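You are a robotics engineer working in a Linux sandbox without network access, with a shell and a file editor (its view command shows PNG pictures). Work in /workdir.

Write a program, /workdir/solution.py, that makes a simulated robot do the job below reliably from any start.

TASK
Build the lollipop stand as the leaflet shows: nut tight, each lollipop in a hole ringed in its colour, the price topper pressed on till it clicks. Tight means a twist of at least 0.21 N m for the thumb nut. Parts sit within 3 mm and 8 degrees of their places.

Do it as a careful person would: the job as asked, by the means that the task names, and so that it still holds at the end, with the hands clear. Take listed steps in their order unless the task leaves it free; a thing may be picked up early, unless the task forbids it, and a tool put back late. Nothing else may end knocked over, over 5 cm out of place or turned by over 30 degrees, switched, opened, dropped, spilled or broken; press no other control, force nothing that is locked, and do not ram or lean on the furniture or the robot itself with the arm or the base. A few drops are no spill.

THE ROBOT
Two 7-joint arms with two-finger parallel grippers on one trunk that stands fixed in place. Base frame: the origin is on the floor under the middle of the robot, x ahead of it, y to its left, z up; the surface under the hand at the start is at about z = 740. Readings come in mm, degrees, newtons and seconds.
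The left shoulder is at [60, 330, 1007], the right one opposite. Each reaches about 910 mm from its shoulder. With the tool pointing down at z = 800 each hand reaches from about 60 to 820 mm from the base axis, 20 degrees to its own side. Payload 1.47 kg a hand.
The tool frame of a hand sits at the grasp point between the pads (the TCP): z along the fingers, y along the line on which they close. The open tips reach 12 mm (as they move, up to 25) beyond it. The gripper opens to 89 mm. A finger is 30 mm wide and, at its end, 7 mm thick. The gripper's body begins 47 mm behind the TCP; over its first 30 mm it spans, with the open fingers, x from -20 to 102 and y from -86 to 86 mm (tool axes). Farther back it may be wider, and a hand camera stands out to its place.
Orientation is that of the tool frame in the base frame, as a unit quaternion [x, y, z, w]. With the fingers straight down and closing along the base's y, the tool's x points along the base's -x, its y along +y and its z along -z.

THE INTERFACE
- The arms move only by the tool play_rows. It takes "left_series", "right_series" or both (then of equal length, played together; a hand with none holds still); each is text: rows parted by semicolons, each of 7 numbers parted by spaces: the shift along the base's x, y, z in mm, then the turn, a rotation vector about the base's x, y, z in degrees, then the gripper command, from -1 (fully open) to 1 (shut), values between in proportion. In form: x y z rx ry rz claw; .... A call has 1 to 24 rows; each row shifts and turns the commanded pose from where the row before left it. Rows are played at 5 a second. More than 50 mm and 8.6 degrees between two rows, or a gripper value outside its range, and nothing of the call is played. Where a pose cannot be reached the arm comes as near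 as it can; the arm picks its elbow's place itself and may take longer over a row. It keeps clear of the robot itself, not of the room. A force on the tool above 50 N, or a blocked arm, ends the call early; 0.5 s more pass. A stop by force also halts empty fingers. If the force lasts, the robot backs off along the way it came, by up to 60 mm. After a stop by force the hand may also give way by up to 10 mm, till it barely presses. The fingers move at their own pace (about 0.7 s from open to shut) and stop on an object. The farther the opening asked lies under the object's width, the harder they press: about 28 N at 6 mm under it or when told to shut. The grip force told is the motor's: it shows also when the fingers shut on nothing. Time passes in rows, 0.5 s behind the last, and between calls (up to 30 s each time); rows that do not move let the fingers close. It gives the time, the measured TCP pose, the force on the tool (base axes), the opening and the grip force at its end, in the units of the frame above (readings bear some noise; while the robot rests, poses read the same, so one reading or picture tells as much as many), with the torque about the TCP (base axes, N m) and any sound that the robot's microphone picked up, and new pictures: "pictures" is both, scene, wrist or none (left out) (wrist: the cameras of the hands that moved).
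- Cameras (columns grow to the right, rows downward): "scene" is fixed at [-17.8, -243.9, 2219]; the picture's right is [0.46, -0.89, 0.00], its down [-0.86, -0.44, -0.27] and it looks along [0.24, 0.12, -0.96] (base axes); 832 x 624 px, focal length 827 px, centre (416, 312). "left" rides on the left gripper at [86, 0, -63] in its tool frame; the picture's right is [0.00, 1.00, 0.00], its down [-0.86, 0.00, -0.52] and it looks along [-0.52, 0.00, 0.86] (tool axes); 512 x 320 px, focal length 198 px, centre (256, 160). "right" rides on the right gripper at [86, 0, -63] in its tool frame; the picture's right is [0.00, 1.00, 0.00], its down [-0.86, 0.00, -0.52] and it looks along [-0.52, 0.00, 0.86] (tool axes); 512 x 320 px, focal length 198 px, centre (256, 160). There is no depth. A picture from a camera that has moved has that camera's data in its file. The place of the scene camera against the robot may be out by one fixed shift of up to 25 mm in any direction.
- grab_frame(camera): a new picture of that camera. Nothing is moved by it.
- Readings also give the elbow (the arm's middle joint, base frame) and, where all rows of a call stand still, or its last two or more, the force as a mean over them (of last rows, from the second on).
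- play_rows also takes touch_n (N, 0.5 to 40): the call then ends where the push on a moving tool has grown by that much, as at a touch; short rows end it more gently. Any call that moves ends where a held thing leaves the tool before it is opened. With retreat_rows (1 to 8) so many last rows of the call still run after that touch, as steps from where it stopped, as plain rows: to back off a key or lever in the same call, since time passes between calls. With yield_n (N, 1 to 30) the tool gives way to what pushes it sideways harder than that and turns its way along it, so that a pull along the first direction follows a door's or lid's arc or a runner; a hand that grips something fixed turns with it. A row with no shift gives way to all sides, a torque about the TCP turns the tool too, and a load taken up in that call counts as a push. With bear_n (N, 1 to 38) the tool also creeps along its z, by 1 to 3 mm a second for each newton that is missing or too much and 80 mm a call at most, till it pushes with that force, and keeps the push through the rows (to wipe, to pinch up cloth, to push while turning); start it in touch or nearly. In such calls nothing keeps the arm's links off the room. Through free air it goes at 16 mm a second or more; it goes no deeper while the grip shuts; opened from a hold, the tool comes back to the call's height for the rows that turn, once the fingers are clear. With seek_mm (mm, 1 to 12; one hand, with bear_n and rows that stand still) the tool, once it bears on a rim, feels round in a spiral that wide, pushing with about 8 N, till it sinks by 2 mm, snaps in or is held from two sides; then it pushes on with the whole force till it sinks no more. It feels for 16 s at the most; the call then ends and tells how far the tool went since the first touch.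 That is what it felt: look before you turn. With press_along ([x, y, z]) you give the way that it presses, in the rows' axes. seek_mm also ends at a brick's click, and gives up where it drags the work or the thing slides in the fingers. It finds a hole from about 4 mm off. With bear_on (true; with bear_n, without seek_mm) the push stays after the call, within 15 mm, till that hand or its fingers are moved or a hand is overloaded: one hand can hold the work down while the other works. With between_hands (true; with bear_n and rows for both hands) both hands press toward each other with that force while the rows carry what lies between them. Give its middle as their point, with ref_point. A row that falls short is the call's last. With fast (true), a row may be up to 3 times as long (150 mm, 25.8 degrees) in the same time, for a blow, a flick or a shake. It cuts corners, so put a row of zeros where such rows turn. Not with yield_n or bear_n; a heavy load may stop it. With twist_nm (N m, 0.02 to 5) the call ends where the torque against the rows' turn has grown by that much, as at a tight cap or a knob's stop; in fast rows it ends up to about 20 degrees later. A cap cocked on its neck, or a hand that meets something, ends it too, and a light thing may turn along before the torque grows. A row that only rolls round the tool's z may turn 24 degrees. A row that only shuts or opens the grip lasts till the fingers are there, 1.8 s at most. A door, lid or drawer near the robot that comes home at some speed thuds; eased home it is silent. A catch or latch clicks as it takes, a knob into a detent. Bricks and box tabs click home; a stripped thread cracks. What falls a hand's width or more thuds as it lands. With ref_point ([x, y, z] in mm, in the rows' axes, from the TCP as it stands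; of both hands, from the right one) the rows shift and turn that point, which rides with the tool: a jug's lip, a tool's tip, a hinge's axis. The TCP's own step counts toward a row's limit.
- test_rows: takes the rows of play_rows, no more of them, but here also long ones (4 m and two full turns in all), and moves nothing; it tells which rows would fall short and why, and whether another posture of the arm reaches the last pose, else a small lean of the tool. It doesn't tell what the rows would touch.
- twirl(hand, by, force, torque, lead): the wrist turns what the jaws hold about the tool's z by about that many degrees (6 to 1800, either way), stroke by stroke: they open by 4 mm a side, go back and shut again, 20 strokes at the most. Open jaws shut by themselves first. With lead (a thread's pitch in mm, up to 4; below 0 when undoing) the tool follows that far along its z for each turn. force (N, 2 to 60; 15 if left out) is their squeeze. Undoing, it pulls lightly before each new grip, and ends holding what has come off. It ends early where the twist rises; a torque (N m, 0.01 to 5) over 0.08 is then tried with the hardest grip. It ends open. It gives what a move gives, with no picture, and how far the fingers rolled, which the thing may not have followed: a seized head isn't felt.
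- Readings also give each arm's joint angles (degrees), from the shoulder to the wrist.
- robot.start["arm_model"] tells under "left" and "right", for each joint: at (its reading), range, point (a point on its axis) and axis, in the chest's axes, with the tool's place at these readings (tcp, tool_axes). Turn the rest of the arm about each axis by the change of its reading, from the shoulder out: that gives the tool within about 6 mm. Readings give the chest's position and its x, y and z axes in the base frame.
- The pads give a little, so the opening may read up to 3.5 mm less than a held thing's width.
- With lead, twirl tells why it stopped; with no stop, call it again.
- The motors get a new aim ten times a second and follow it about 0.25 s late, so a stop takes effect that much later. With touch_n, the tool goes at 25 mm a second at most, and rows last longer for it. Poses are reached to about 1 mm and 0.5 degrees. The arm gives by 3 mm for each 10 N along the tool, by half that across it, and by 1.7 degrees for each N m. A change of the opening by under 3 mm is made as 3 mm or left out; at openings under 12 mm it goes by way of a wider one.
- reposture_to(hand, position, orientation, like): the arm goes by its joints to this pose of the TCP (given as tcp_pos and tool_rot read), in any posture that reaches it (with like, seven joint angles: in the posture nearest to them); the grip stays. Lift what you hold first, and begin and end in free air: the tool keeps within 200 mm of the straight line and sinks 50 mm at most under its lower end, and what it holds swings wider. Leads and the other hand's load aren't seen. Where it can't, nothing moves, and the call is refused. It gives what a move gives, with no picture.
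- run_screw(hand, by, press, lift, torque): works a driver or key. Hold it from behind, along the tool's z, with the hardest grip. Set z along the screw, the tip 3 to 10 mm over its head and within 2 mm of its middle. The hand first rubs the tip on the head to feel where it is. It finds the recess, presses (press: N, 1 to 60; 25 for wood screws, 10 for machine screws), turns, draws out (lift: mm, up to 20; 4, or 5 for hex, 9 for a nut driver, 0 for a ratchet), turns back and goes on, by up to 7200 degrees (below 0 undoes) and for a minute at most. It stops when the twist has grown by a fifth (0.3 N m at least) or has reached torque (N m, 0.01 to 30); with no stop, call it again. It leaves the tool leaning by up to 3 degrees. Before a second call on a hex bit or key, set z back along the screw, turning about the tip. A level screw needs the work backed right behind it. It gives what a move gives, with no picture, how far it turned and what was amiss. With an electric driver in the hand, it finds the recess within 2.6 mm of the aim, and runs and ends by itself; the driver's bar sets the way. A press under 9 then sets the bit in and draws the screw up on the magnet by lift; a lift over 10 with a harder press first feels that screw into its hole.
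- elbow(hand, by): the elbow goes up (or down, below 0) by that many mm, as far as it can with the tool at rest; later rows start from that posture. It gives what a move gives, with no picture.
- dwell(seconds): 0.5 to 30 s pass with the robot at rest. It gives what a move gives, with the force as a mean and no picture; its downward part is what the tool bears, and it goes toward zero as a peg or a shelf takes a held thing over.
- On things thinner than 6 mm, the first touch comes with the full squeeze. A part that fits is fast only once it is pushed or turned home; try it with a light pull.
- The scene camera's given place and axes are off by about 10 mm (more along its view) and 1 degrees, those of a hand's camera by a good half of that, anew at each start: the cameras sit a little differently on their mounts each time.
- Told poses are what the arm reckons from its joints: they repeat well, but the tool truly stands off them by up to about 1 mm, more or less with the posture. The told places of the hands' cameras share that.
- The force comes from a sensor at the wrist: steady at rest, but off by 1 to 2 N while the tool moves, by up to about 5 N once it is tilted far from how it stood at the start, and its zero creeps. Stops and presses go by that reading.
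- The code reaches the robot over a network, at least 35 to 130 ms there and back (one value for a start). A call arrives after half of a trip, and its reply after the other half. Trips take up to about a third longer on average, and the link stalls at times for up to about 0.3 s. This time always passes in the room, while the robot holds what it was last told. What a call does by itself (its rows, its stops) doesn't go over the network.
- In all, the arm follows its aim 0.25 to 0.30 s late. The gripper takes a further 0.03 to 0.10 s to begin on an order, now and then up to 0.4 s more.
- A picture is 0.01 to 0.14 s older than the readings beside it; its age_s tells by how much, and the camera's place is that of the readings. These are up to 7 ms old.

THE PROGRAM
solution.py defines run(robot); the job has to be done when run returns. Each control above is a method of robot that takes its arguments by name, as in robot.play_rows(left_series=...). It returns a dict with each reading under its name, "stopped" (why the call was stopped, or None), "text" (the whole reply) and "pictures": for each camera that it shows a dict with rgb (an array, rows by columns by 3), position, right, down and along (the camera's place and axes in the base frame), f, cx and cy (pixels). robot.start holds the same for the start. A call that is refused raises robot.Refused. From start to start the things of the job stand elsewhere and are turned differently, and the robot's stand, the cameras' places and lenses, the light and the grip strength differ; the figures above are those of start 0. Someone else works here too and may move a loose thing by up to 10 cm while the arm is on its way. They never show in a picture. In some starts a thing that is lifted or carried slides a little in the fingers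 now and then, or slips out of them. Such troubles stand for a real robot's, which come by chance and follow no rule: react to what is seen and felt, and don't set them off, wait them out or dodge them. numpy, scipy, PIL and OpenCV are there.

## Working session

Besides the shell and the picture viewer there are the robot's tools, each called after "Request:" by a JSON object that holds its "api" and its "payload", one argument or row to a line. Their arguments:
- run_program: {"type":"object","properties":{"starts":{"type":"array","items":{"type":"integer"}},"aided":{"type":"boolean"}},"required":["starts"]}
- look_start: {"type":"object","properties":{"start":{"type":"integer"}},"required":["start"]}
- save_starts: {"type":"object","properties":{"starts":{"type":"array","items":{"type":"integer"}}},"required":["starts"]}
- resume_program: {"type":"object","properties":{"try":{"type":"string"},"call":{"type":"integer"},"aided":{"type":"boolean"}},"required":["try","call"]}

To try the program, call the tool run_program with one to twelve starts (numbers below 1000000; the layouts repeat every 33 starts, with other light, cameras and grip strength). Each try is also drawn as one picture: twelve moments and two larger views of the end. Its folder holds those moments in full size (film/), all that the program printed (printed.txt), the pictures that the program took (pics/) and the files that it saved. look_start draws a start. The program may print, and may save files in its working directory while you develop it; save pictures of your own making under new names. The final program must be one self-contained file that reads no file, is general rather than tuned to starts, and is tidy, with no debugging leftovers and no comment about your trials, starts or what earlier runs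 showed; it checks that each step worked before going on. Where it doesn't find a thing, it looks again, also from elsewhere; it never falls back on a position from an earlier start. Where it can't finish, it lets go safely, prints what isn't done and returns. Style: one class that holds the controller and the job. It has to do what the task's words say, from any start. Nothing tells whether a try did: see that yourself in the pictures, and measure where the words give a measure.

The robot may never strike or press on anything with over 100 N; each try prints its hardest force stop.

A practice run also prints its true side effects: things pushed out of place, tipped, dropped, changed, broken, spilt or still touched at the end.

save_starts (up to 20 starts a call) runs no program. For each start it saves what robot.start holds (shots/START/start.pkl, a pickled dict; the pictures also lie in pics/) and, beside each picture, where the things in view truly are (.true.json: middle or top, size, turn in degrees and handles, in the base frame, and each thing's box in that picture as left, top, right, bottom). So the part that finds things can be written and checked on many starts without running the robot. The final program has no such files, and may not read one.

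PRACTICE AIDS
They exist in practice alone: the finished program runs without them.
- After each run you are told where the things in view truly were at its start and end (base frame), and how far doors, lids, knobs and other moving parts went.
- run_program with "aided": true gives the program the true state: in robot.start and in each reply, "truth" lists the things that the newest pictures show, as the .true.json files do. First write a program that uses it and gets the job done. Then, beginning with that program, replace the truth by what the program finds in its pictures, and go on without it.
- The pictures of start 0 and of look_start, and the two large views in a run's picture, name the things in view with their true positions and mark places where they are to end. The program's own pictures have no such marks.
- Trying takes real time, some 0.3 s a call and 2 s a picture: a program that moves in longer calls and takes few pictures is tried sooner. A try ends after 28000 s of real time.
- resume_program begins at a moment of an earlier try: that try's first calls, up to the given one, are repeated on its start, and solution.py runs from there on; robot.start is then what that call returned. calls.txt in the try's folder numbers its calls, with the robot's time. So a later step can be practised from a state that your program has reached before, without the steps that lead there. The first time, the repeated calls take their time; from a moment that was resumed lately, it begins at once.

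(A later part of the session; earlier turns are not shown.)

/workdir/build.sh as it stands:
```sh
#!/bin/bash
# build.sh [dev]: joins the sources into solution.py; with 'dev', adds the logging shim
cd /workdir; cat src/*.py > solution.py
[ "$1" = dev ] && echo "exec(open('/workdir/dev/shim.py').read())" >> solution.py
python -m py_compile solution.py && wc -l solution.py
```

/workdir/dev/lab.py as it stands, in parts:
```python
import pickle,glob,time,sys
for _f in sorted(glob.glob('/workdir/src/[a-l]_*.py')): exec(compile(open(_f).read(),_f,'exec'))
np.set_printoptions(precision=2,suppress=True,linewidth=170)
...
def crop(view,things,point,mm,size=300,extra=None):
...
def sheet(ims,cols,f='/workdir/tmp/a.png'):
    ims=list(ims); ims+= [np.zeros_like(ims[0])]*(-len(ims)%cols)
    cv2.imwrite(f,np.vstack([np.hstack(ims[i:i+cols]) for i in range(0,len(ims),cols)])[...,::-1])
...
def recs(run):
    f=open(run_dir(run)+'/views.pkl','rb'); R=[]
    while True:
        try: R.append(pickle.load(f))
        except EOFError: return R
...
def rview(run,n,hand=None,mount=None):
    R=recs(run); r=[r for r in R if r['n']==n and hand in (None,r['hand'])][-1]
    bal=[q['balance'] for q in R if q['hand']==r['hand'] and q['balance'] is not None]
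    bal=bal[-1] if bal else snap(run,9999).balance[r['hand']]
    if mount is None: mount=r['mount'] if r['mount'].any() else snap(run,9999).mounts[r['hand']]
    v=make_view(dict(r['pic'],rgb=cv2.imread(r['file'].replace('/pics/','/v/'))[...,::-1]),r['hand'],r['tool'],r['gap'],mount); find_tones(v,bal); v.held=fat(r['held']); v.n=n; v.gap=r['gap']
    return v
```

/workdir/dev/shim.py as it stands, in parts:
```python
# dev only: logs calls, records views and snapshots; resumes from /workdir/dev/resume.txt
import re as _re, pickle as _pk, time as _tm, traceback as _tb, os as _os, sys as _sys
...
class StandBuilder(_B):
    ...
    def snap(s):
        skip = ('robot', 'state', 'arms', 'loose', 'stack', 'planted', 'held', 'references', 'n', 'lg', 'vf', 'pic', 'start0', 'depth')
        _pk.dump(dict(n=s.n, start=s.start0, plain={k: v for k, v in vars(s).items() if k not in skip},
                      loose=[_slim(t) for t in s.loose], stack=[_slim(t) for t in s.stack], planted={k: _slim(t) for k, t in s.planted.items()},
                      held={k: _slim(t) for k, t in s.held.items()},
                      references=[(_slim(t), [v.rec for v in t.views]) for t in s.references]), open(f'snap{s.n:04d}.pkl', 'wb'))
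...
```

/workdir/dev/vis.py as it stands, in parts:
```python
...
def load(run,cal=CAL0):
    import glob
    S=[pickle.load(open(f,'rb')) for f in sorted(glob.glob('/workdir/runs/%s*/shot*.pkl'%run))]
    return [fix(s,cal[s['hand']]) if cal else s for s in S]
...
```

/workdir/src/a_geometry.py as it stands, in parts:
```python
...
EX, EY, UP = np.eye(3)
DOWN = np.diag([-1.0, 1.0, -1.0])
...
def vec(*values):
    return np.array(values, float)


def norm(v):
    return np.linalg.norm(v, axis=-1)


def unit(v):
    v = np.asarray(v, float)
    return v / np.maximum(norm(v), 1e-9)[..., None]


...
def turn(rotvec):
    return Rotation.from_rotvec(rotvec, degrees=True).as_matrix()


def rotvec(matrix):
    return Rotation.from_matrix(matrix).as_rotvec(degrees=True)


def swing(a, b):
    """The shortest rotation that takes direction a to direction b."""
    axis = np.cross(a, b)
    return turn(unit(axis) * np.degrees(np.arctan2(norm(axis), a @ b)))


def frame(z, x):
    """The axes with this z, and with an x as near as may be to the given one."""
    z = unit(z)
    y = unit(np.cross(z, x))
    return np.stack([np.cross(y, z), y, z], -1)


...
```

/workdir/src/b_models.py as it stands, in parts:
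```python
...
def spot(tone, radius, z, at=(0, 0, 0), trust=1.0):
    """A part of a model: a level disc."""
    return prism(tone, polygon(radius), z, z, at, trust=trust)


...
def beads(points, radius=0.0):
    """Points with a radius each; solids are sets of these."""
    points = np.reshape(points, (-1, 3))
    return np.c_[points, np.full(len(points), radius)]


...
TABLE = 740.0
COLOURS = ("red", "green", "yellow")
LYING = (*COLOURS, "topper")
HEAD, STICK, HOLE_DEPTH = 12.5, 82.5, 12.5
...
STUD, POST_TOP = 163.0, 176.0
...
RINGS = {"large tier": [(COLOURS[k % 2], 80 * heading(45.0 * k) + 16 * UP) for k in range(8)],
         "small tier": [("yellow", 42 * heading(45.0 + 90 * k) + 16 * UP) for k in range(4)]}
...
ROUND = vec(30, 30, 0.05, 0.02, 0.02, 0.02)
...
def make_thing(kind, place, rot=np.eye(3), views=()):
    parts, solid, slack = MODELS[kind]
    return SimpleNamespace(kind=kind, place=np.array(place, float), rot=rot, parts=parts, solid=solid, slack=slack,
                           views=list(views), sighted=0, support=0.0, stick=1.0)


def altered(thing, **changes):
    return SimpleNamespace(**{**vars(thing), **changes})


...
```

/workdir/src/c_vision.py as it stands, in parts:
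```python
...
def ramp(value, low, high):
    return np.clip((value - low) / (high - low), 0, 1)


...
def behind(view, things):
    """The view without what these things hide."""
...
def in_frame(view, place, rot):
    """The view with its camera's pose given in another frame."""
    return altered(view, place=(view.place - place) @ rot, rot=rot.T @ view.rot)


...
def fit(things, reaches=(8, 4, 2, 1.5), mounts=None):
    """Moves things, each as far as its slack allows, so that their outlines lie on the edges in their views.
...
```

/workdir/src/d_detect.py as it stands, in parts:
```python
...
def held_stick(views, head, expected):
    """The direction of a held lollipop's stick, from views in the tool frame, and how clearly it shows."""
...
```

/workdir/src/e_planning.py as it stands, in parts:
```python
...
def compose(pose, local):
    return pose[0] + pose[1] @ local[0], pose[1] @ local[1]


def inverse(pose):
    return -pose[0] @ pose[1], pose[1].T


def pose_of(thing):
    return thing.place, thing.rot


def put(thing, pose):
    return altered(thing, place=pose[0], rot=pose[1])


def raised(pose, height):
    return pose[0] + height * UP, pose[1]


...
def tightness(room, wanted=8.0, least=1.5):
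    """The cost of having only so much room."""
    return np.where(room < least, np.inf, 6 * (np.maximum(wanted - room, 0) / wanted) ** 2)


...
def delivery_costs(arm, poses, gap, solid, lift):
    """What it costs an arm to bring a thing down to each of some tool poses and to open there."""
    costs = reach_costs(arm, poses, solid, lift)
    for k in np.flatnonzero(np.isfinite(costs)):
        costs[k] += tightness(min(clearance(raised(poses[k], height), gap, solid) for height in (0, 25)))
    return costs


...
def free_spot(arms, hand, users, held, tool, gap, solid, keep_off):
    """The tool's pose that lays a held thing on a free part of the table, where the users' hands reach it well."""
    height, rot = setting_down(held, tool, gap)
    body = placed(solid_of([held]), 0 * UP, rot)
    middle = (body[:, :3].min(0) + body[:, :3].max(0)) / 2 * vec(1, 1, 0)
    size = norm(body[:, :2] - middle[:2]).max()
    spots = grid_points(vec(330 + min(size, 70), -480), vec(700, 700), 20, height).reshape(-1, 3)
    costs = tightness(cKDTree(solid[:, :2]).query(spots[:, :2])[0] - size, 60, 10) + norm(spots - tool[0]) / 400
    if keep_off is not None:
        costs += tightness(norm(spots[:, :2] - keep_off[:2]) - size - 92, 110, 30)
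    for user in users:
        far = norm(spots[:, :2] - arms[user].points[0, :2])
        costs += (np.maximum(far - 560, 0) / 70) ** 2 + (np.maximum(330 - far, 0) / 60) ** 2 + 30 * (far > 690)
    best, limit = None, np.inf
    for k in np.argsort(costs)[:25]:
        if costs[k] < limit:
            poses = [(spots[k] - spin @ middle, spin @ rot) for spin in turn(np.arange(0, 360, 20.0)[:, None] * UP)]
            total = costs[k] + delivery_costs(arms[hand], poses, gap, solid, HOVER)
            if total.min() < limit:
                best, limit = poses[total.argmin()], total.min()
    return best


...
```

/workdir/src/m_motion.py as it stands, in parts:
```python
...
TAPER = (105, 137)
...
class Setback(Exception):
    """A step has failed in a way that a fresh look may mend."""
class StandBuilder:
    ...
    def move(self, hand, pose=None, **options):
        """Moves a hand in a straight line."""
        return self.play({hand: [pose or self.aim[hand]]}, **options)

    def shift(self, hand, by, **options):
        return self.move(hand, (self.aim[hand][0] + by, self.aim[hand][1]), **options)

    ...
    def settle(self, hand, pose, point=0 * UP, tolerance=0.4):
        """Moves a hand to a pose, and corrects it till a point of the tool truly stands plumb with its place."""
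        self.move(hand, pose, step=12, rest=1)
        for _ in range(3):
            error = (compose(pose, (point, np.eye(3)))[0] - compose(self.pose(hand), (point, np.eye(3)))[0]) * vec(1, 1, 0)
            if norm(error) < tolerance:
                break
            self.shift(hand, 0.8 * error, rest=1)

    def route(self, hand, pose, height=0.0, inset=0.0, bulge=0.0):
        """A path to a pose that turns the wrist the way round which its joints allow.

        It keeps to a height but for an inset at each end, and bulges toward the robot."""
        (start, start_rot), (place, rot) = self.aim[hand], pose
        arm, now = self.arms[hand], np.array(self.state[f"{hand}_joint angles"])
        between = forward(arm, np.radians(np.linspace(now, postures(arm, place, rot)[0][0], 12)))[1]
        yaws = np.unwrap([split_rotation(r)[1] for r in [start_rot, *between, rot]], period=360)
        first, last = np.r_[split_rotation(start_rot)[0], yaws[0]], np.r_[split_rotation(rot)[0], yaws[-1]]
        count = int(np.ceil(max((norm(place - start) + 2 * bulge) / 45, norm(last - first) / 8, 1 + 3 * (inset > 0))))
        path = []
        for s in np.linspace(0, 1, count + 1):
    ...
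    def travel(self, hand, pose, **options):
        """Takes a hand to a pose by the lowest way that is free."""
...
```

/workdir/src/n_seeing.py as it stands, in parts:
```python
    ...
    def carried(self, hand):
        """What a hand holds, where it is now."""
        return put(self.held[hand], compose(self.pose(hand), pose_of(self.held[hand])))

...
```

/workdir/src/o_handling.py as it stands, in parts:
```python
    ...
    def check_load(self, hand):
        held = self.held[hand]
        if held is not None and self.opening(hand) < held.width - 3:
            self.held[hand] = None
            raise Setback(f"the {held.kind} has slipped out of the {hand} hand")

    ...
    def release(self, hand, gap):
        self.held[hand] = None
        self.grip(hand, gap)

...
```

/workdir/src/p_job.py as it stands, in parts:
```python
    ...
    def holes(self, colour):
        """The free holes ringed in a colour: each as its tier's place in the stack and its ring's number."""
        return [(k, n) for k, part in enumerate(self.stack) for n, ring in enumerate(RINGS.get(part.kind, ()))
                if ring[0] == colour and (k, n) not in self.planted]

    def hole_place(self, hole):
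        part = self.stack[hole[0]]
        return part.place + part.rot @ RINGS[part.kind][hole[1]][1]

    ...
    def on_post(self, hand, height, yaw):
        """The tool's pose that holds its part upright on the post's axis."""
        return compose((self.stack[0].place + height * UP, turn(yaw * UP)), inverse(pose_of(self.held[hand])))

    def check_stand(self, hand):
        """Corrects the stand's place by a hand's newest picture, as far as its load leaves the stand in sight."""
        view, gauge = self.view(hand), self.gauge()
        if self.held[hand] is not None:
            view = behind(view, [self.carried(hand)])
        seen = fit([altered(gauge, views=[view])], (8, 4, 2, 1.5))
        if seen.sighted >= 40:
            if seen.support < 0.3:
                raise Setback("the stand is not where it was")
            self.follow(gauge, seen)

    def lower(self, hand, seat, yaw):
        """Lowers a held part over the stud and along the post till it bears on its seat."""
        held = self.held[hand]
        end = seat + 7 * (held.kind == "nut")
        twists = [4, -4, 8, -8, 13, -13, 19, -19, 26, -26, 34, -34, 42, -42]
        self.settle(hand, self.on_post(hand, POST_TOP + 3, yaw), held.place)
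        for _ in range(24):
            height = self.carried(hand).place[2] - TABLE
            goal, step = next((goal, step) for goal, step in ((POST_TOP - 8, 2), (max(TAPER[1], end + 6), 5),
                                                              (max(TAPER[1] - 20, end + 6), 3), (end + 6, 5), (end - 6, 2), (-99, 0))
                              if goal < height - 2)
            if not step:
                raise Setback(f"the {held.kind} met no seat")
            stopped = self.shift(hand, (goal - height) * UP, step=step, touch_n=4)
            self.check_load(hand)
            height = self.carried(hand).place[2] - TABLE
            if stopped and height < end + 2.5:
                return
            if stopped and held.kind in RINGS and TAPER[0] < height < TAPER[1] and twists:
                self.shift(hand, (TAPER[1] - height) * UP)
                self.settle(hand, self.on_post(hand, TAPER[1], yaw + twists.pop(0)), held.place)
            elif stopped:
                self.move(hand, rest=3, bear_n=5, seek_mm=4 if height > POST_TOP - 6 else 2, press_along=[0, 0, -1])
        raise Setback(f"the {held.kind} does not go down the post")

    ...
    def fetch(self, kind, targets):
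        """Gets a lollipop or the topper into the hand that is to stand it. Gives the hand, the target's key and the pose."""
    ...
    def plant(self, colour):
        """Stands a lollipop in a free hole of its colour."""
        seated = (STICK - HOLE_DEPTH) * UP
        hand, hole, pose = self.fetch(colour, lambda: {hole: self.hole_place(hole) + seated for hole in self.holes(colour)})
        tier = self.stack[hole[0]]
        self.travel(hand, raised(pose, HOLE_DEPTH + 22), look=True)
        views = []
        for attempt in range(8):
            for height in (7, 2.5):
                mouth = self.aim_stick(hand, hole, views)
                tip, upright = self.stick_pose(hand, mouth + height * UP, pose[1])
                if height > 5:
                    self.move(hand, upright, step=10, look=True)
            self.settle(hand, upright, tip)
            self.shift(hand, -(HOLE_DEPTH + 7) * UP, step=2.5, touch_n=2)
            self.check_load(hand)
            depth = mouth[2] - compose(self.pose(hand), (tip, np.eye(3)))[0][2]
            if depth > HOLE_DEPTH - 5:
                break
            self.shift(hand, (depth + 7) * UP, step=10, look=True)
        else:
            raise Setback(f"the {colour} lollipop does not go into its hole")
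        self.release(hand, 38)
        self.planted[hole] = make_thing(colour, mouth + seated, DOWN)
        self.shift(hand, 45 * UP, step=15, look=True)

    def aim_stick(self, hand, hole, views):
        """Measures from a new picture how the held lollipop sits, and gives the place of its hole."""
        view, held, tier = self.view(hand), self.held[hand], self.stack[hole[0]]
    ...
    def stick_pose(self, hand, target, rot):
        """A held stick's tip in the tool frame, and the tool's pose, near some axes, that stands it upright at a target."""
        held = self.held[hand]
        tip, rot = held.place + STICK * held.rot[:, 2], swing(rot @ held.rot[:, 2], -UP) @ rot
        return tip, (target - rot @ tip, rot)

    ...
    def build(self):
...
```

```bash
cd /workdir && rm dev/patch.py && cat > tmp/ed.py <<'E'
def sub(f,old,new,count=1):
    p='/workdir/'+(f if '/' in f else 'src/'+f+'.py'); s=open(p).read()
    assert old in s, (f,old[:70])
    assert count!=1 or s.count(old)==1, ('many',f,old[:70])
    open(p,'w').write(s.replace(old,new))
def method(f,name,new):
    """replaces a def (function or method) by new text; '' deletes"""
    import re
    p='/workdir/src/'+f+'.py'; L=open(p).read().split('\n')
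    i=[k for k,l in enumerate(L) if re.match(r'\s{0,4}def %s\('%name,l)]; assert len(i)==1,(name,i); i=i[0]
    ind=len(L[i])-len(L[i].lstrip()); j=i+1
    while j<len(L) and (not L[j].strip() or len(L[j])-len(L[j].lstrip())>ind): j+=1
    k=j
    while not L[k-1].strip(): k-=1
    L[i:(k if new else j)]=new.strip('\n').split('\n') if new else []
    open(p,'w').write('\n'.join(L).rstrip('\n')+'\n')
E
python - <<'E'
exec(open('/workdir/tmp/ed.py').read())
sub('dev/shim.py',"""[[2, 4, 6]].tolist()}\"""","""[[2, 4, 6]].tolist()} e{s.state[h + '_elbow'][2]:.0f}\"""")
sub('c_vision','''        "white": ramp(''','''        "stick": ramp(view.rgb[..., 2] - np.float32(0.5) * view.rgb[..., :2].max(2), 0, 70),
        "white": ramp(''')
sub('d_detect','''vec(1, 3, 6, 10, 15, 21, 28, 36))''','''vec(1, 2.5, 4, 6, 9, 13, 18, 24))''')
sub('d_detect','''white = view.tones["white"]
            flanks''','''white = view.tones["stick"]
            flanks''')
method('m_motion','settle','''
    def settle(self, hand, pose, point=0 * UP):
        """Moves a hand to a pose, and corrects it till a point of the tool truly stands plumb with its place."""
        self.move(hand, pose, step=12, rest=1)
        for _ in range(2):
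            error = (compose(pose, (point, np.eye(3)))[0] - compose(self.pose(hand), (point, np.eye(3)))[0]) * vec(1, 1, 0)
            if norm(error) < 0.7:
                break
            self.shift(hand, 0.65 * error, rest=1)
''')
sub('m_motion','''if not stopped and self.aim[hand][0] is not pose[0] and norm(self.aim[hand][0] - pose[0]) < 60:''','''if not stopped and 0.1 < norm(self.aim[hand][0] - pose[0]) < 60:''')
sub('o_handling','''        spin = turn(rotvec(seen.rot @ thing.rot.T) * UP) if thing.kind in LYING else np.eye(3)
''','''        if norm(seen.place - thing.place) < 2.5:
            seen.place = thing.place
        spin = turn(rotvec(seen.rot @ thing.rot.T) * UP) if thing.kind in LYING else np.eye(3)
''')
sub('o_handling','grasp.width, look=True):','grasp.width, look=True):')
method('o_handling','take','''
    def take(self, hand, thing, width):
        """Notes how a thing sits between the fingers that have just closed on it."""
        place, rot = compose(inverse(self.pose(hand)), pose_of(thing))
        if thing.kind in LYING and not (thing.kind in COLOURS and width > HEAD):
            rot = swing(rot[:, 2], unit(rot[:, 2] * vec(1, 0, 1))) @ rot
        self.held[hand] = altered(thing, place=place * vec(1, 0, 1), rot=rot, width=width, views=[])
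''')
method('p_job','check_stand','''
    def check_stand(self, hand):
        """Checks the stand's place by a hand's newest picture, as far as its load leaves the stand in sight."""
        view, gauge = self.view(hand), self.gauge()
        if self.held[hand] is not None:
            view = behind(view, [self.carried(hand)])
        seen = fit([altered(gauge, views=[view])], (8, 4, 2, 1.5))
        if seen.sighted >= 40 and (seen.support < 0.3 or norm(seen.place - gauge.place) > 5):
            raise Setback("the stand is not where it was")
''')
method('p_job','lower','''
    def lower(self, hand, seat, yaw):
        """Lowers a held part over the stud and along the post till it bears on its seat."""
        held, twists, stalls = self.held[hand], [7, -7, 14, -14, 22, -22, 30, -30, 38, -38, 45], 0
        end = seat + 7 * (held.kind == "nut")
        self.settle(hand, self.on_post(hand, POST_TOP + 3, yaw), held.place)
        while stalls < 3:
            height = self.height(hand)
            if height < end - 9:
                raise Setback(f"the {held.kind} met no seat")
            goal, step = next((goal, step) for goal, step in ((POST_TOP - 8, 2), (max(TAPER[1], end + 6), 5),
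                                                              (max(TAPER[0], end + 6), 3), (end + 6, 5), (end - 12, 2))
                              if goal < height - 2)
            if not self.shift(hand, (goal - height) * UP, step=step, touch_n=4):
                continue
            height = self.height(hand)
            if height < end + 2.5:
                return
            self.move(hand, rest=3, bear_n=5, seek_mm=4 + 3 * stalls if height > POST_TOP - 6 else 2, press_along=[0, 0, -1])
            if self.height(hand) < height - 2:
                stalls = 0
            elif height < min(end + 12, POST_TOP - 8):
                return
            elif held.kind in RINGS and TAPER[0] < height < TAPER[1] and twists:
                self.shift(hand, (TAPER[1] - height) * UP, step=5)
                self.settle(hand, self.on_post(hand, TAPER[1], yaw + twists.pop(0)), held.place)
            else:
                stalls += 1
        raise Setback(f"the {held.kind} does not go down the post")

    def height(self, hand):
        """How high over the table a hand has its load."""
        self.check_load(hand)
        return self.carried(hand).place[2] - TABLE
''')
sub('p_job',"TAPER","TAPER",0)
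sub('m_motion','TAPER = (105, 137)','TAPER = (110, 137)')
sub('e_planning','''def axial_grip(''','''def blindness(poses, targets, solid):
    """The cost of how nearly the view from each tool pose's camera to its target is blocked."""
    eyes = np.array([place + rot @ CAMERA for place, rot in poses])
    rays = targets + np.arange(30, 150, 5.0)[:, None, None] * unit(eyes - targets)
    away, nearest = cKDTree(solid[:, :3]).query(rays)
    return tightness((away - solid[nearest, 3]).min(0), 18, 9)


def axial_grip(''')
sub('b_models','FINGER_BOXES = 8\n','FINGER_BOXES = 8\nCAMERA = vec(86, 0, -63)\n')
sub('e_planning','(vec(86, aside, -63) + distance','(CAMERA + aside * EY + distance')
sub('p_job','''                costs = delivery_costs(self.arms[hand], [pose for _, pose in options], 36, solid, 50)
''','''                costs = delivery_costs(self.arms[hand], [pose for _, pose in options], 36, solid, 50)
                if kind in COLOURS:
                    mouths = np.array([self.hole_place(hole) for hole, _ in options])
                    costs += blindness([raised(pose, HOLE_DEPTH + 8) for _, pose in options], mouths, solid)
''')
method('p_job','plant','''
    def plant(self, colour):
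        """Stands a lollipop in a free hole of its colour."""
        seated = (STICK - HOLE_DEPTH) * UP
        hand, hole, pose = self.fetch(colour, lambda: {hole: self.hole_place(hole) + seated for hole in self.holes(colour)})
        self.travel(hand, raised(pose, HOLE_DEPTH + 22), look=True)
        views = []
        for offset in (0, 0, 2, -2, 3.5, -3.5, 0):
            mouth = self.aim_stick(hand, hole, views)
            self.move(hand, self.stick_pose(hand, mouth + 12 * UP, pose[1])[1], step=10, look=True)
            mouth = self.aim_stick(hand, hole, views)
            tip, upright = self.stick_pose(hand, mouth + 5 * UP + offset * pose[1][:, 0] * vec(1, 1, 0), pose[1])
            self.settle(hand, upright, tip)
            self.shift(hand, -(HOLE_DEPTH + 10) * UP, step=2.5, touch_n=2)
            self.check_load(hand)
            depth = mouth[2] - compose(self.pose(hand), (tip, np.eye(3)))[0][2]
            if depth > HOLE_DEPTH - 6:
                break
            self.shift(hand, (depth + 20) * UP, step=10, look=True)
        else:
            raise Setback(f"the {colour} lollipop does not go into its hole")
        self.release(hand, 38)
        self.shift(hand, 45 * UP, step=15, look=True)
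        self.planted[hole] = make_thing(colour, mouth + seated, DOWN)
''')
method('p_job','aim_stick','''
    def aim_stick(self, hand, hole, views):
        """Measures from a new picture how the held lollipop sits, and gives the place of its hole."""
        view, held = self.view(hand), self.held[hand]
        ring = fit([altered(held, place=self.hole_place(hole), rot=np.eye(3), parts=[spot(held.kind, 9.25, 0)],
                            solid=beads(0 * UP), slack=ROUND, views=[view])], (7, 4, 2, 1.5))
        if ring.support < 0.4:
            raise Setback(f"the {held.kind} ring is not where it was")
        views[:] = views[-1:] + [in_frame(view, *view.tool)]
        head = fit([altered(held, views=views[-1:], slack=vec(2, 0.3, 2, 0.02, 0.02, 0.02))], (6, 3, 2, 1.5)).place
        way, clarity = held_stick(views, head, held.rot[:, 2])
        if clarity > 0.3:
            self.held[hand] = put(held, (head, frame(way, EX)))
        return ring.place
''')
sub('e_planning','for k in np.argsort(costs)[:25]:','for k in np.argsort(costs)[:200]:')
E
cat > tmp/v4.py <<'E'
exec(open('/workdir/dev/lab.py').read())
run='016_start42'
for n in (152,153,159,160,192,193):
    v=rview(run,n,'left'); held=v.held; w=in_frame(v,*v.tool)
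    head=fit([altered(held,views=[w],slack=vec(2,.3,2,.02,.02,.02))],(6,3,2,1.5)).place
    way,c=held_stick([w],head,UP); print(n,head,head+STICK*way,c)
E
python tmp/v4.py; ./build.sh dev
```

```text
152 [-0.55  0.14 14.98] [-1.85 -0.22 97.47] 1.095109272742752
153 [ 0.1   0.16 14.63] [-5.8  -0.64 96.91] 0.9910900059884158
159 [ 0.43  0.23 14.5 ] [-1.59 -0.63 96.97] 1.5351624153548142
160 [ 0.52  0.22 14.51] [-1.36 -0.79 96.98] 1.505994920764695
192 [-0.33  0.14 14.92] [-1.62 13.18 96.37] 0.45413167702010004
193 [-0.39  0.14 15.07] [-8.73  2.52 97.11] 0.6056957836217715
1819 solution.py
```

```bash
cd /workdir && python - <<'E'
exec(open('/workdir/tmp/ed.py').read())
sub('p_job','''        views = []
        for offset in''','''        views, toward = [], unit(pose[1][:, 0] * vec(1, 1, 0))
        for offset in''')
sub('p_job','mouth + 12 * UP, pose[1])[1]','mouth + 7 * UP - 4 * toward, pose[1])[1]')
sub('p_job','offset * pose[1][:, 0] * vec(1, 1, 0), pose[1])','offset * toward, pose[1])')
E
./build.sh dev
```

```text
1819 solution.py
```

Request:
{"api": "run_program", "payload": {
  "starts": [42,34,36,38]
}}

```text
start 42: the program ran to its end; ended at 1063 s after 445 calls; force stops 0; side effects: none; picture: runs/018_start42/film.png
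truly, at the start (base frame, mm): stand foot middle [540.0, 204.0, 828.0], turned 156.0 degrees; large tier middle [500.0, 444.0, 761.0], turned -78.0 degrees; small tier middle [312.0, 571.0, 759.0], turned 178.0 degrees; spacer middle [678.0, 531.0, 751.0], turned -110.0 degrees; spacer middle [301.0, 700.0, 751.0], turned -158.0 degrees; collar middle [408.0, 295.0, 744.0], turned -67.0 degrees; red lollipop middle [350.0, 150.0, 748.0], turned 174.0 degrees; red lollipop middle [275.0, -73.0, 748.0], turned -127.0 degrees; red lollipop middle [324.0, -83.0, 748.0], turned 157.0 degrees; red lollipop middle [333.0, -3.0, 748.0], turned 61.0 degrees; green lollipop middle [550.0, -274.0, 748.0], turned 113.0 degrees; green lollipop middle [576.0, -314.0, 748.0], turned -97.0 degrees; green lollipop middle [646.0, -96.0, 748.0], turned -121.0 degrees; green lollipop middle [697.0, -71.0, 748.0], turned -131.0 degrees; yellow lollipop middle [297.0, 186.0, 748.0], turned 4.0 degrees; yellow lollipop middle [284.0, -278.0, 748.0], turned -172.0 degrees
truly, at the end (base frame, mm): large tier middle [540.0, 204.0, 799.0], turned -114.0 degrees; small tier middle [540.0, 204.0, 861.0], turned 151.0 degrees; collar middle [540.0, 204.0, 884.0], turned 166.0 degrees; red lollipop middle [612.0, 172.0, 829.0], turned 60.0 degrees; red lollipop middle [417.0, 6.0, 748.0], turned 94.0 degrees; red lollipop middle [469.0, 235.0, 829.0], turned -140.0 degrees; red lollipop middle [569.0, 275.0, 829.0], turned 150.0 degrees; green lollipop middle [513.0, 276.0, 829.0], turned -165.0 degrees; green lollipop middle [567.0, 132.0, 829.0], turned 13.0 degrees; green lollipop middle [468.0, 178.0, 829.0], turned -74.0 degrees; green lollipop middle [619.0, 231.0, 829.0], turned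 104.0 degrees; yellow lollipop middle [541.0, 228.0, 868.0], turned 51.0 degrees; yellow lollipop middle [612.0, 215.0, 804.0], turned 176.0 degrees; yellow lollipop middle [501.0, 196.0, 893.0], turned -22.0 degrees; yellow lollipop middle [554.0, 168.0, 893.0], turned -16.0 degrees; thumb nut middle [540.0, 204.0, 896.0], turned -14.0 degrees
calls 445 t 1063.0 cpu 52 stack 8 planted 12 tight True clicked False

start 34: the program ran to its end; ended at 1169 s after 492 calls; force stops 0; side effects: none; picture: runs/018_start34/film.png
truly, at the start (base frame, mm): stand foot middle [470.0, 50.0, 828.0], turned -90.0 degrees; large tier middle [445.0, 305.0, 761.0], turned -91.0 degrees; small tier middle [411.0, 514.0, 759.0], turned -110.0 degrees; spacer middle [610.0, 329.0, 751.0], turned -5.0 degrees; spacer middle [610.0, 67.0, 751.0], turned -63.0 degrees; collar middle [539.0, 441.0, 744.0], turned 34.0 degrees; red lollipop middle [294.0, -199.0, 748.0], turned -110.0 degrees; red lollipop middle [629.0, -197.0, 748.0], turned 101.0 degrees; red lollipop middle [391.0, -223.0, 748.0], turned -126.0 degrees; red lollipop middle [583.0, -103.0, 748.0], turned -51.0 degrees; green lollipop middle [303.0, -252.0, 748.0], turned 108.0 degrees; green lollipop middle [455.0, -100.0, 748.0], turned -157.0 degrees; green lollipop middle [428.0, -388.0, 769.0], turned -17.0 degrees; green lollipop middle [334.0, -140.0, 748.0], turned -111.0 degrees; yellow lollipop middle [599.0, -460.0, 748.0], turned -46.0 degrees; yellow lollipop middle [615.0, -272.0, 748.0], turned 69.0 degrees
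truly, at the end (base frame, mm): stand foot middle [470.0, 50.0, 828.0], turned -90.0 degrees; large tier middle [470.0, 50.0, 799.0], turned -91.0 degrees; small tier middle [470.0, 50.0, 861.0], turned -91.0 degrees; collar middle [470.0, 50.0, 884.0], turned 33.0 degrees; red lollipop middle [393.0, 50.0, 829.0], turned -100.0 degrees; red lollipop middle [470.0, 127.0, 829.0], turned 169.0 degrees; red lollipop middle [469.0, -27.0, 829.0], turned 0.0 degrees; green lollipop middle [417.0, 104.0, 829.0], turned -136.0 degrees; green lollipop middle [523.0, -6.0, 829.0], turned 47.0 degrees; green lollipop middle [415.0, -4.0, 829.0], turned 170.0 degrees; green lollipop middle [525.0, 103.0, 829.0], turned 134.0 degrees; yellow lollipop middle [502.0, 23.0, 893.0], turned -46.0 degrees; yellow lollipop middle [442.0, 83.0, 893.0], turned -30.0 degrees; yellow lollipop middle [499.0, 82.0, 893.0], turned 28.0 degrees; yellow lollipop middle [442.0, 23.0, 893.0], turned -46.0 degrees; thumb nut middle [470.0, 50.0, 896.0], turned -137.0 degrees
calls 492 t 1169.1 cpu 59 stack 8 planted 12 tight True clicked False

start 36: the program ran to its end; ended at 536 s after 186 calls; force stops 0; side effects: lolly cherry is still touched; picture: runs/018_start36/film.png
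truly, at the start (base frame, mm): stand foot middle [597.0, -23.0, 828.0], turned 89.0 degrees; large tier middle [618.0, 186.0, 761.0], turned -83.0 degrees; small tier middle [431.0, 391.0, 759.0], turned 176.0 degrees; spacer middle [879.0, 308.0, 751.0], turned -37.0 degrees; spacer middle [666.0, 442.0, 751.0], turned -44.0 degrees; collar middle [397.0, -40.0, 744.0], turned 13.0 degrees; red lollipop middle [492.0, -227.0, 748.0], turned 12.0 degrees; red lollipop middle [776.0, -330.0, 748.0], turned 148.0 degrees; red lollipop middle [636.0, -481.0, 748.0], turned 34.0 degrees; red lollipop middle [409.0, -339.0, 768.0], turned -156.0 degrees; green lollipop middle [720.0, -273.0, 748.0], turned -69.0 degrees; green lollipop middle [481.0, -309.0, 748.0], turned -95.0 degrees; green lollipop middle [366.0, -489.0, 748.0], turned 168.0 degrees; green lollipop middle [553.0, -157.0, 748.0], turned 88.0 degrees; yellow lollipop middle [471.0, -507.0, 748.0], turned -121.0 degrees; yellow lollipop middle [724.0, -232.0, 748.0], turned -100.0 degrees
truly, at the end (base frame, mm): stand foot middle [597.0, -23.0, 828.0], turned 89.0 degrees; large tier middle [597.0, -23.0, 799.0], turned -92.0 degrees; small tier middle [597.0, -23.0, 861.0], turned 177.0 degrees; collar middle [596.0, -23.0, 884.0], turned 12.0 degrees; red lollipop middle [395.0, -164.0, 847.0], turned 128.0 degrees; red lollipop middle [776.0, -330.0, 748.0], turned 148.0 degrees; red lollipop middle [636.0, -481.0, 748.0], turned 34.0 degrees; red lollipop middle [409.0, -339.0, 768.0], turned -156.0 degrees; green lollipop middle [720.0, -273.0, 748.0], turned -69.0 degrees; green lollipop middle [481.0, -309.0, 748.0], turned -95.0 degrees; green lollipop middle [366.0, -489.0, 748.0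], turned 168.0 degrees; green lollipop middle [553.0, -157.0, 748.0], turned 88.0 degrees; yellow lollipop middle [471.0, -507.0, 748.0], turned -121.0 degrees; yellow lollipop middle [724.0, -232.0, 748.0], turned -100.0 degrees; yellow lollipop middle [529.0, -494.0, 748.0], turned -111.0 degrees; yellow lollipop middle [655.0, -194.0, 748.0], turned 110.0 degrees
[31 pick] Setback: the left hand did not get where it was sent (None).
[163 plant] Setback: the left hand did not get where it was sent (None).
[166 lay_down] Setback: the left hand did not get where it was sent (None).
[170 lay_down] Setback: the left hand did not get where it was sent (None).
[174 lay_down] Setback: the left hand did not get where it was sent (None).
[178 lay_down] Setback: the left hand did not get where it was sent (None).
[182 lay_down] Setback: the left hand did not get where it was sent (None).
[186 lay_down] Setback: the left hand did not get where it was sent (None).
Traceback (most recent call last):
  File "<string>", line 91, in run
  File "solution.py", line 1811, in build
    self.persist(lambda: not self.holes(colour), self.plant, colour)
    ~~~~~~~~~~~~^^^^^^^^^^^^^^^^^^^^^^^^^^^^^^^^^^^^^^^^^^^^^^^^^^^^
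  File "solution.py", line 1796, in persist
    self.recover()
    ~~~~~~~~~~~~^^
  File "<string>", line 74, in g
  File "solution.py", line 1786, in recover
    self.lay_down(hand)
    ~~~~~~~~~~~~~^^^^^^
  File "<string>", line 74, in g
  File "solution.py", line 1453, in lay_down
    self.travel(hand, raised(pose, HOVER))
    ~~~~~~~~~~~^^^^^^^^^^^^^^^^^^^^^^^^^^^
  File "solution.py", line 1253, in travel
    raise Setback(f"the {hand} hand did not get where it was sent ({stopped})")
<run_path>.Setback: the left hand did not get where it was sent (None)

calls 186 t 536.1 cpu 52 stack 7 planted 0 tight True clicked False

start 38: the program ran to its end; ended at 353 s after 124 calls; force stops 0; side effects: none; picture: runs/018_start38/film.png
truly, at the start (base frame, mm): stand foot middle [531.0, 128.0, 828.0], turned -179.0 degrees; large tier middle [475.0, 319.0, 761.0], turned -85.0 degrees; small tier middle [297.0, 431.0, 759.0], turned -96.0 degrees; spacer middle [677.0, 431.0, 751.0], turned -90.0 degrees; spacer middle [612.0, 259.0, 751.0], turned -24.0 degrees; collar middle [315.0, 310.0, 744.0], turned -60.0 degrees; red lollipop middle [220.0, -200.0, 742.0], turned 78.0 degrees; red lollipop middle [296.0, -167.0, 748.0], turned 34.0 degrees; red lollipop middle [405.0, 52.0, 748.0], turned -16.0 degrees; red lollipop middle [652.0, -369.0, 748.0], turned -168.0 degrees; green lollipop middle [486.0, -376.0, 748.0], turned 90.0 degrees; green lollipop middle [702.0, -145.0, 748.0], turned -65.0 degrees; green lollipop middle [244.0, -271.0, 748.0], turned -23.0 degrees; green lollipop middle [594.0, -389.0, 759.0], turned 8.0 degrees; yellow lollipop middle [613.0, -152.0, 748.0], turned 9.0 degrees; yellow lollipop middle [383.0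, -191.0, 748.0], turned 55.0 degrees
truly, at the end (base frame, mm): stand foot middle [531.0, 128.0, 828.0], turned -179.0 degrees; large tier middle [531.0, 128.0, 799.0], turned -89.0 degrees; small tier middle [297.0, 431.0, 759.0], turned -96.0 degrees; spacer middle [677.0, 431.0, 751.0], turned -90.0 degrees; collar middle [315.0, 310.0, 744.0], turned -60.0 degrees; red lollipop middle [220.0, -200.0, 742.0], turned 78.0 degrees; red lollipop middle [296.0, -167.0, 748.0], turned 34.0 degrees; red lollipop middle [405.0, 52.0, 748.0], turned -16.0 degrees; red lollipop middle [652.0, -369.0, 748.0], turned -168.0 degrees; green lollipop middle [486.0, -376.0, 748.0], turned 90.0 degrees; green lollipop middle [702.0, -145.0, 748.0], turned -65.0 degrees; green lollipop middle [244.0, -271.0, 748.0], turned -23.0 degrees; green lollipop middle [594.0, -389.0, 759.0], turned 8.0 degrees; yellow lollipop middle [613.0, -152.0, 748.0], turned 9.0 degrees; yellow lollipop middle [383.0, -191.0, 748.0], turned 55.0 degrees; yellow lollipop middle [539.0, -404.0, 748.0], turned 109.0 degrees
[49 pick] Setback: the left hand did not get where it was sent (None).
[62 pick] Setback: the left hand did not get where it was sent (None).
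[74 pick] Setback: the left hand did not get where it was sent (None).
[87 pick] Setback: the left hand did not get where it was sent (None).
[99 pick] Setback: the left hand did not get where it was sent (None).
[111 pick] Setback: the left hand did not get where it was sent (None).
[124 pick] Setback: the left hand did not get where it was sent (None).
Traceback (most recent call last):
  File "<string>", line 91, in run
  File "solution.py", line 1809, in build
    self.persist(lambda: len(self.stack) >= count, self.thread, *part)
    ~~~~~~~~~~~~^^^^^^^^^^^^^^^^^^^^^^^^^^^^^^^^^^^^^^^^^^^^^^^^^^^^^^
  File "solution.py", line 1799, in persist
    step(*arguments)
    ~~~~^^^^^^^^^^^^
  File "<string>", line 74, in g
  File "solution.py", line 1580, in thread
    self.pick(thing, grasp)
    ~~~~~~~~~^^^^^^^^^^^^^^
  File "<string>", line 74, in g
  File "solution.py", line 1404, in pick
    self.travel(hand, raised(grasp.pose, HOVER), look=True)
    ~~~~~~~~~~~^^^^^^^^^^^^^^^^^^^^^^^^^^^^^^^^^^^^^^^^^^^^
  File "solution.py", line 1253, in travel
    raise Setback(f"the {hand} hand did not get where it was sent ({stopped})")
<run_path>.Setback: the left hand did not get where it was sent (None)

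calls 124 t 353.2 cpu 78 stack 3 planted 0 tight False clicked False
```

```bash
cd /workdir && grep -A60 '^# crown' runs/018_start34/log.txt | cut -c1-250 | sed 's/press_along=\[0, 0, -1\]//' | tail -48
```

```text
# crown @466
## pick topper[636.5  40.1 752.5] az-60 el-7 s0.65 grasp(right [640.   34.1 766.2] lean[0. 0. 0.] yaw-60 o44 w25.0 c0.4) @466
   467 1108.7  r11   l [338.0, 461.2, 1029.7] g38.4 F[-0.3, 0.2, 0.6] J[14, 8, -14] e1276 
   468 1113.3  r19  [pic] r [638.9, 31.9, 840.7] g43.9 F[0.2, 0.3, -0.5] J[33, -28, -76] e1136 
   469 1115.0  r1   r [639.9, 33.2, 801.0] g43.9 F[0.0, 0.3, -0.6] J[32, -29, -75] e1122 
   470 1117.8  r7 touch_n=5  r [638.9, 33.3, 766.6] g43.9 F[0.2, 0.4, -0.7] M[-0.06, 0.03, 0.02] J[31, -30, -75] e1109 
   471 1119.0  r2  [pic] r [638.9, 33.3, 766.6] g25.8 F[0.1, 0.3, -0.5] J[31, -30, -75] e1109 
   472 1120.1  r2   r [638.9, 33.1, 778.1] g25.8 F[0.2, 0.4, -0.9] J[31, -29, -75] e1114 
   473 1121.3  r3   r [637.9, 32.8, 841.0] g25.8 F[0.6, 0.6, -1.0] J[32, -27, -76] e1137 
   => pick ['topper[ 7.   0.  14.2] az-180 el6 s0.71'] cpu0.2
## hand_over right 0 pose([ 0.  0. 80.] lean[0. 0. 0.] yaw-0) @473
   474 1127.1  r24   r [425.1, -180.7, 895.0] g25.8 F[0.3, 0.2, -0.6] J[22, 57, 30] e1304 
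   475 1128.3  r3   r [397.8, -206.9, 874.3] g25.8 F[0.2, -0.1, -0.7] J[18, 60, 43] e1304 
   476 1132.4  r13   l [397.8, -96.5, 952.5] g30.3 F[1.7, 0.3, 2.6] J[55, 71, -13] e1299 
   477 1134.3  r2  [pic] l [397.8, -96.5, 952.6] g30.3 F[1.6, 0.2, 2.8] M[0.32, 0.15, -0.18] J[55, 71, -13] e1299 r [398.1, -206.8, 874.5] g25.8 F[0.3, 0.2, -0.7] M[0.04, 0.01, 0.07] J[18, 60, 43] e1304 
   478 1135.1  r1   l [394.9, -107.0, 944.8] g30.3 F[1.8, -0.1, 2.6] J[56, 72, -16] e1297 
   479 1138.0  r11 touch_n=4  l [396.0, -144.5, 911.3] g30.3 F[1.5, 0.0, 2.7] M[0.32, 0.14, -0.18] J[56, 69, -16] e1276 
   480 1139.2  r1   l [395.9, -145.1, 911.5] g5.1 F[1.4, -1.5, 3.0] J[56, 69, -17] e1275 
   481 1140.4  r1   r [398.0, -207.0, 874.3] g46.9 F[0.3, 0.0, -0.6] J[18, 60, 43] e1304 
   482 1141.8  r4   r [398.6, -252.3, 914.7] g46.9 F[0.2, 0.0, -0.6] J[17, 52, 46] e1304 
   483 1144.9  r11   r [338.0, -462.1, 1030.6] g46.9 F[0.0, 0.5, -0.7] J[7, 4, -10] e1278 
   => hand_over ['topper[ 0.  0. 80.] az0 el-90 s0.71'] cpu0.7
   484 1150.1  r22  [pic] l [469.0, 51.5, 1026.8] g4.8 F[-0.5, 0.2, 0.8] J[44, -3, -83] e1296 
## check_stand left @484
   => check_stand small tier[469.9  50.1 842. ] yaw89.3 s0.72 cpu0.0
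   485 1151.6  r4   l [468.7, 50.9, 1000.1] g4.8 F[-0.4, 0.3, 0.5] J[44, -4, -83] e1295 
   486 1152.6  r2   l [469.5, 49.7, 1000.0] g4.8 F[-0.4, 0.5, 0.5] J[44, -4, -82] e1295 
   487 1154.6  r11 touch_n=3  l [469.6, 49.9, 991.5] g4.8 F[-0.5, 0.3, 1.2] M[-0.02, -0.09, -0.01] J[44, -5, -82] e1295 stopped in row 7 (left hand): TOUCH
   488 1157.8  r13 bear_n=20   l [470.0, 49.4, 991.5] g4.8 F[-5.8, 3.1, 20.0] M[0.18, 0.25, -0.01] J[44, -5, -82] e1294 
   489 1161.0  r13 bear_n=38   l [470.2, 48.6, 991.5] g5.1 F[-10.1, 7.1, 38.3] M[0.47, 0.56, 0.01] J[44, -6, -82] e1294 
   490 1162.8  r1   l [471.3, 48.3, 991.5] g29.9 F[-0.5, 0.4, 0.6] J[43, -6, -82] e1294 heard: thud
   491 1164.4  r5  [pic] l [469.4, 50.5, 1029.8] g29.9 F[-0.4, 0.2, 0.6] J[43, -3, -83] e1296 
   492 1169.1  r20   l [340.4, 461.5, 1029.8] g29.9 F[-0.4, 0.2, 0.8] J[16, 10, -15] e1275 
```

View /workdir/runs/018_start34/film.png

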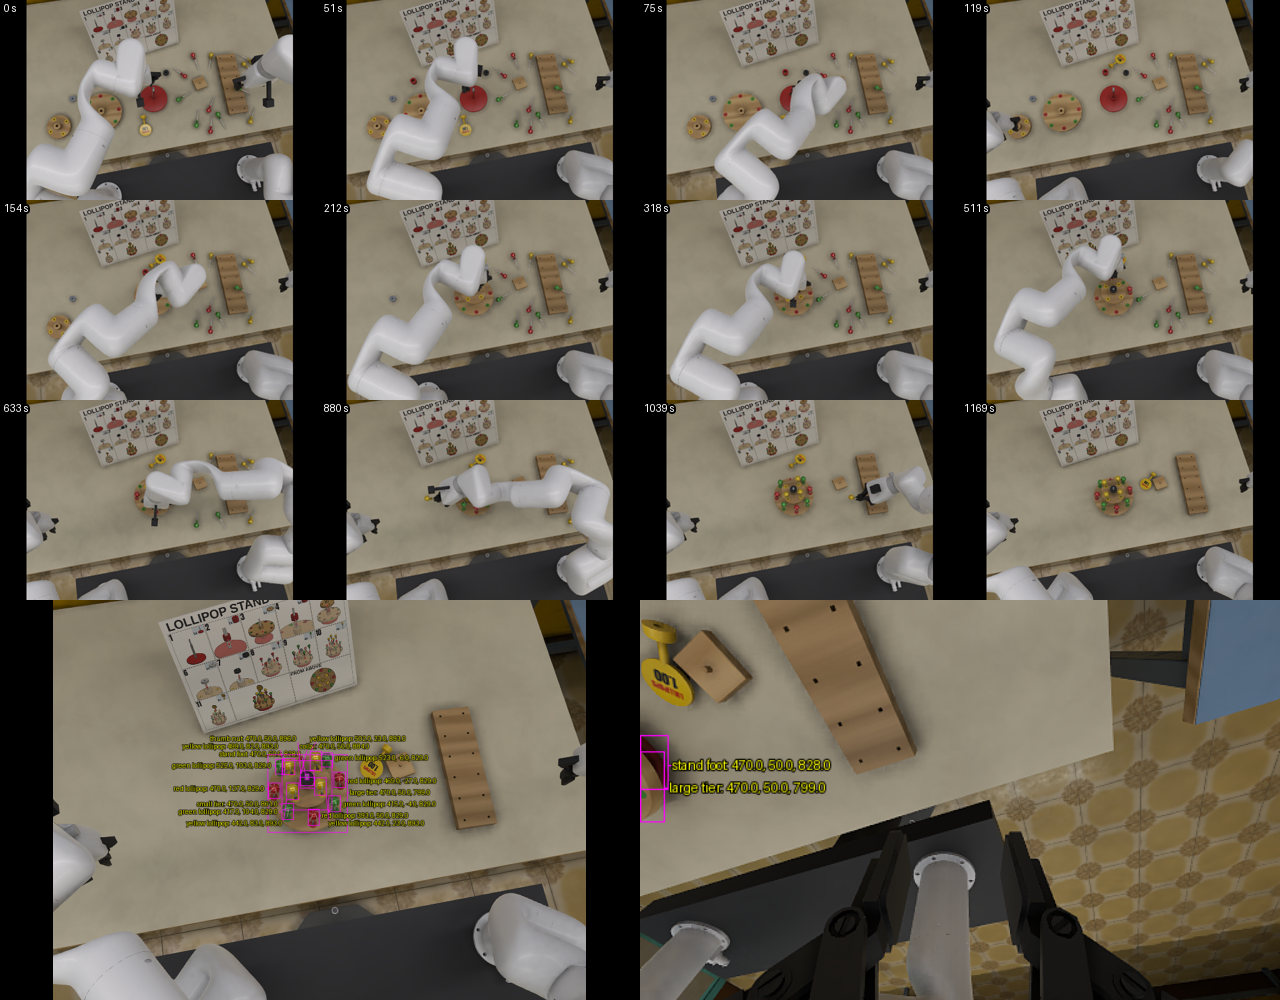

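```bash
cd /workdir && grep -A60 '^# crown' runs/018_start42/log.txt | cut -c1-250 | sed 's/press_along=\[0, 0, -1\]//' | tail -11; cat > tmp/v5.py <<'E'
exec(open('/workdir/dev/lab.py').read())
A=[]
for run in ('018_start34','018_start42'):
    R=recs(run); ns=sorted({(r['n'],r['hand']) for r in R})[-3:]
    for n,h in ns:
        v=rview(run,n,h); T=[put(v.held,compose(v.tool,pose_of(v.held)))] if v.held else []
        A.append(crop(v,T,v.tool[0]+v.tool[1]@vec(0,0,60),75,450))
sheet(A,3)
E
python tmp/v5.py
```

```text
## check_stand left @436
   => check_stand small tier[540.1 204.6 842. ] yaw61.2 s0.77 cpu0.0
   437 1044.0  r4   l [541.6, 221.2, 997.8] g4.8 F[0.1, -0.1, -0.5] J[7, 14, -103] e1296 
   438 1045.0  r2   l [542.4, 221.7, 997.9] g4.8 F[-0.1, -0.3, -0.5] J[7, 14, -103] e1296 
   439 1046.0  r2   l [542.1, 223.4, 997.8] g4.8 F[0.0, -0.6, -0.4] J[7, 14, -104] e1296 
   440 1048.6  r11 touch_n=3  l [542.0, 222.9, 984.8] g4.8 F[0.3, -0.3, 0.2] M[0.06, 0.03, 0.01] J[7, 14, -104] e1296 stopped in row 10 (left hand): TOUCH
   441 1051.8  r13 bear_n=20   l [543.7, 222.4, 977.3] g5.2 F[-1.1, -0.8, 12.6] M[0.05, 0.11, -0.05] J[7, 14, -104] e1295 
   442 1055.1  r13 bear_n=38   l [544.8, 222.3, 977.3] g5.2 F[-9.4, 1.9, 37.4] M[0.04, 0.76, -0.28] J[7, 14, -105] e1295 
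   443 1057.1  r1   l [544.6, 222.5, 977.2] g30.0 F[0.1, -0.3, -0.2] J[8, 14, -105] e1295 
   444 1058.7  r5  [pic] l [542.0, 223.0, 1011.4] g30.0 F[-0.1, -0.1, -0.6] J[7, 14, -103] e1296 
   445 1063.0  r18   l [340.0, 460.1, 1029.5] g30.0 F[-0.2, -0.3, -0.2] J[1, 1, -6] e1280 
```

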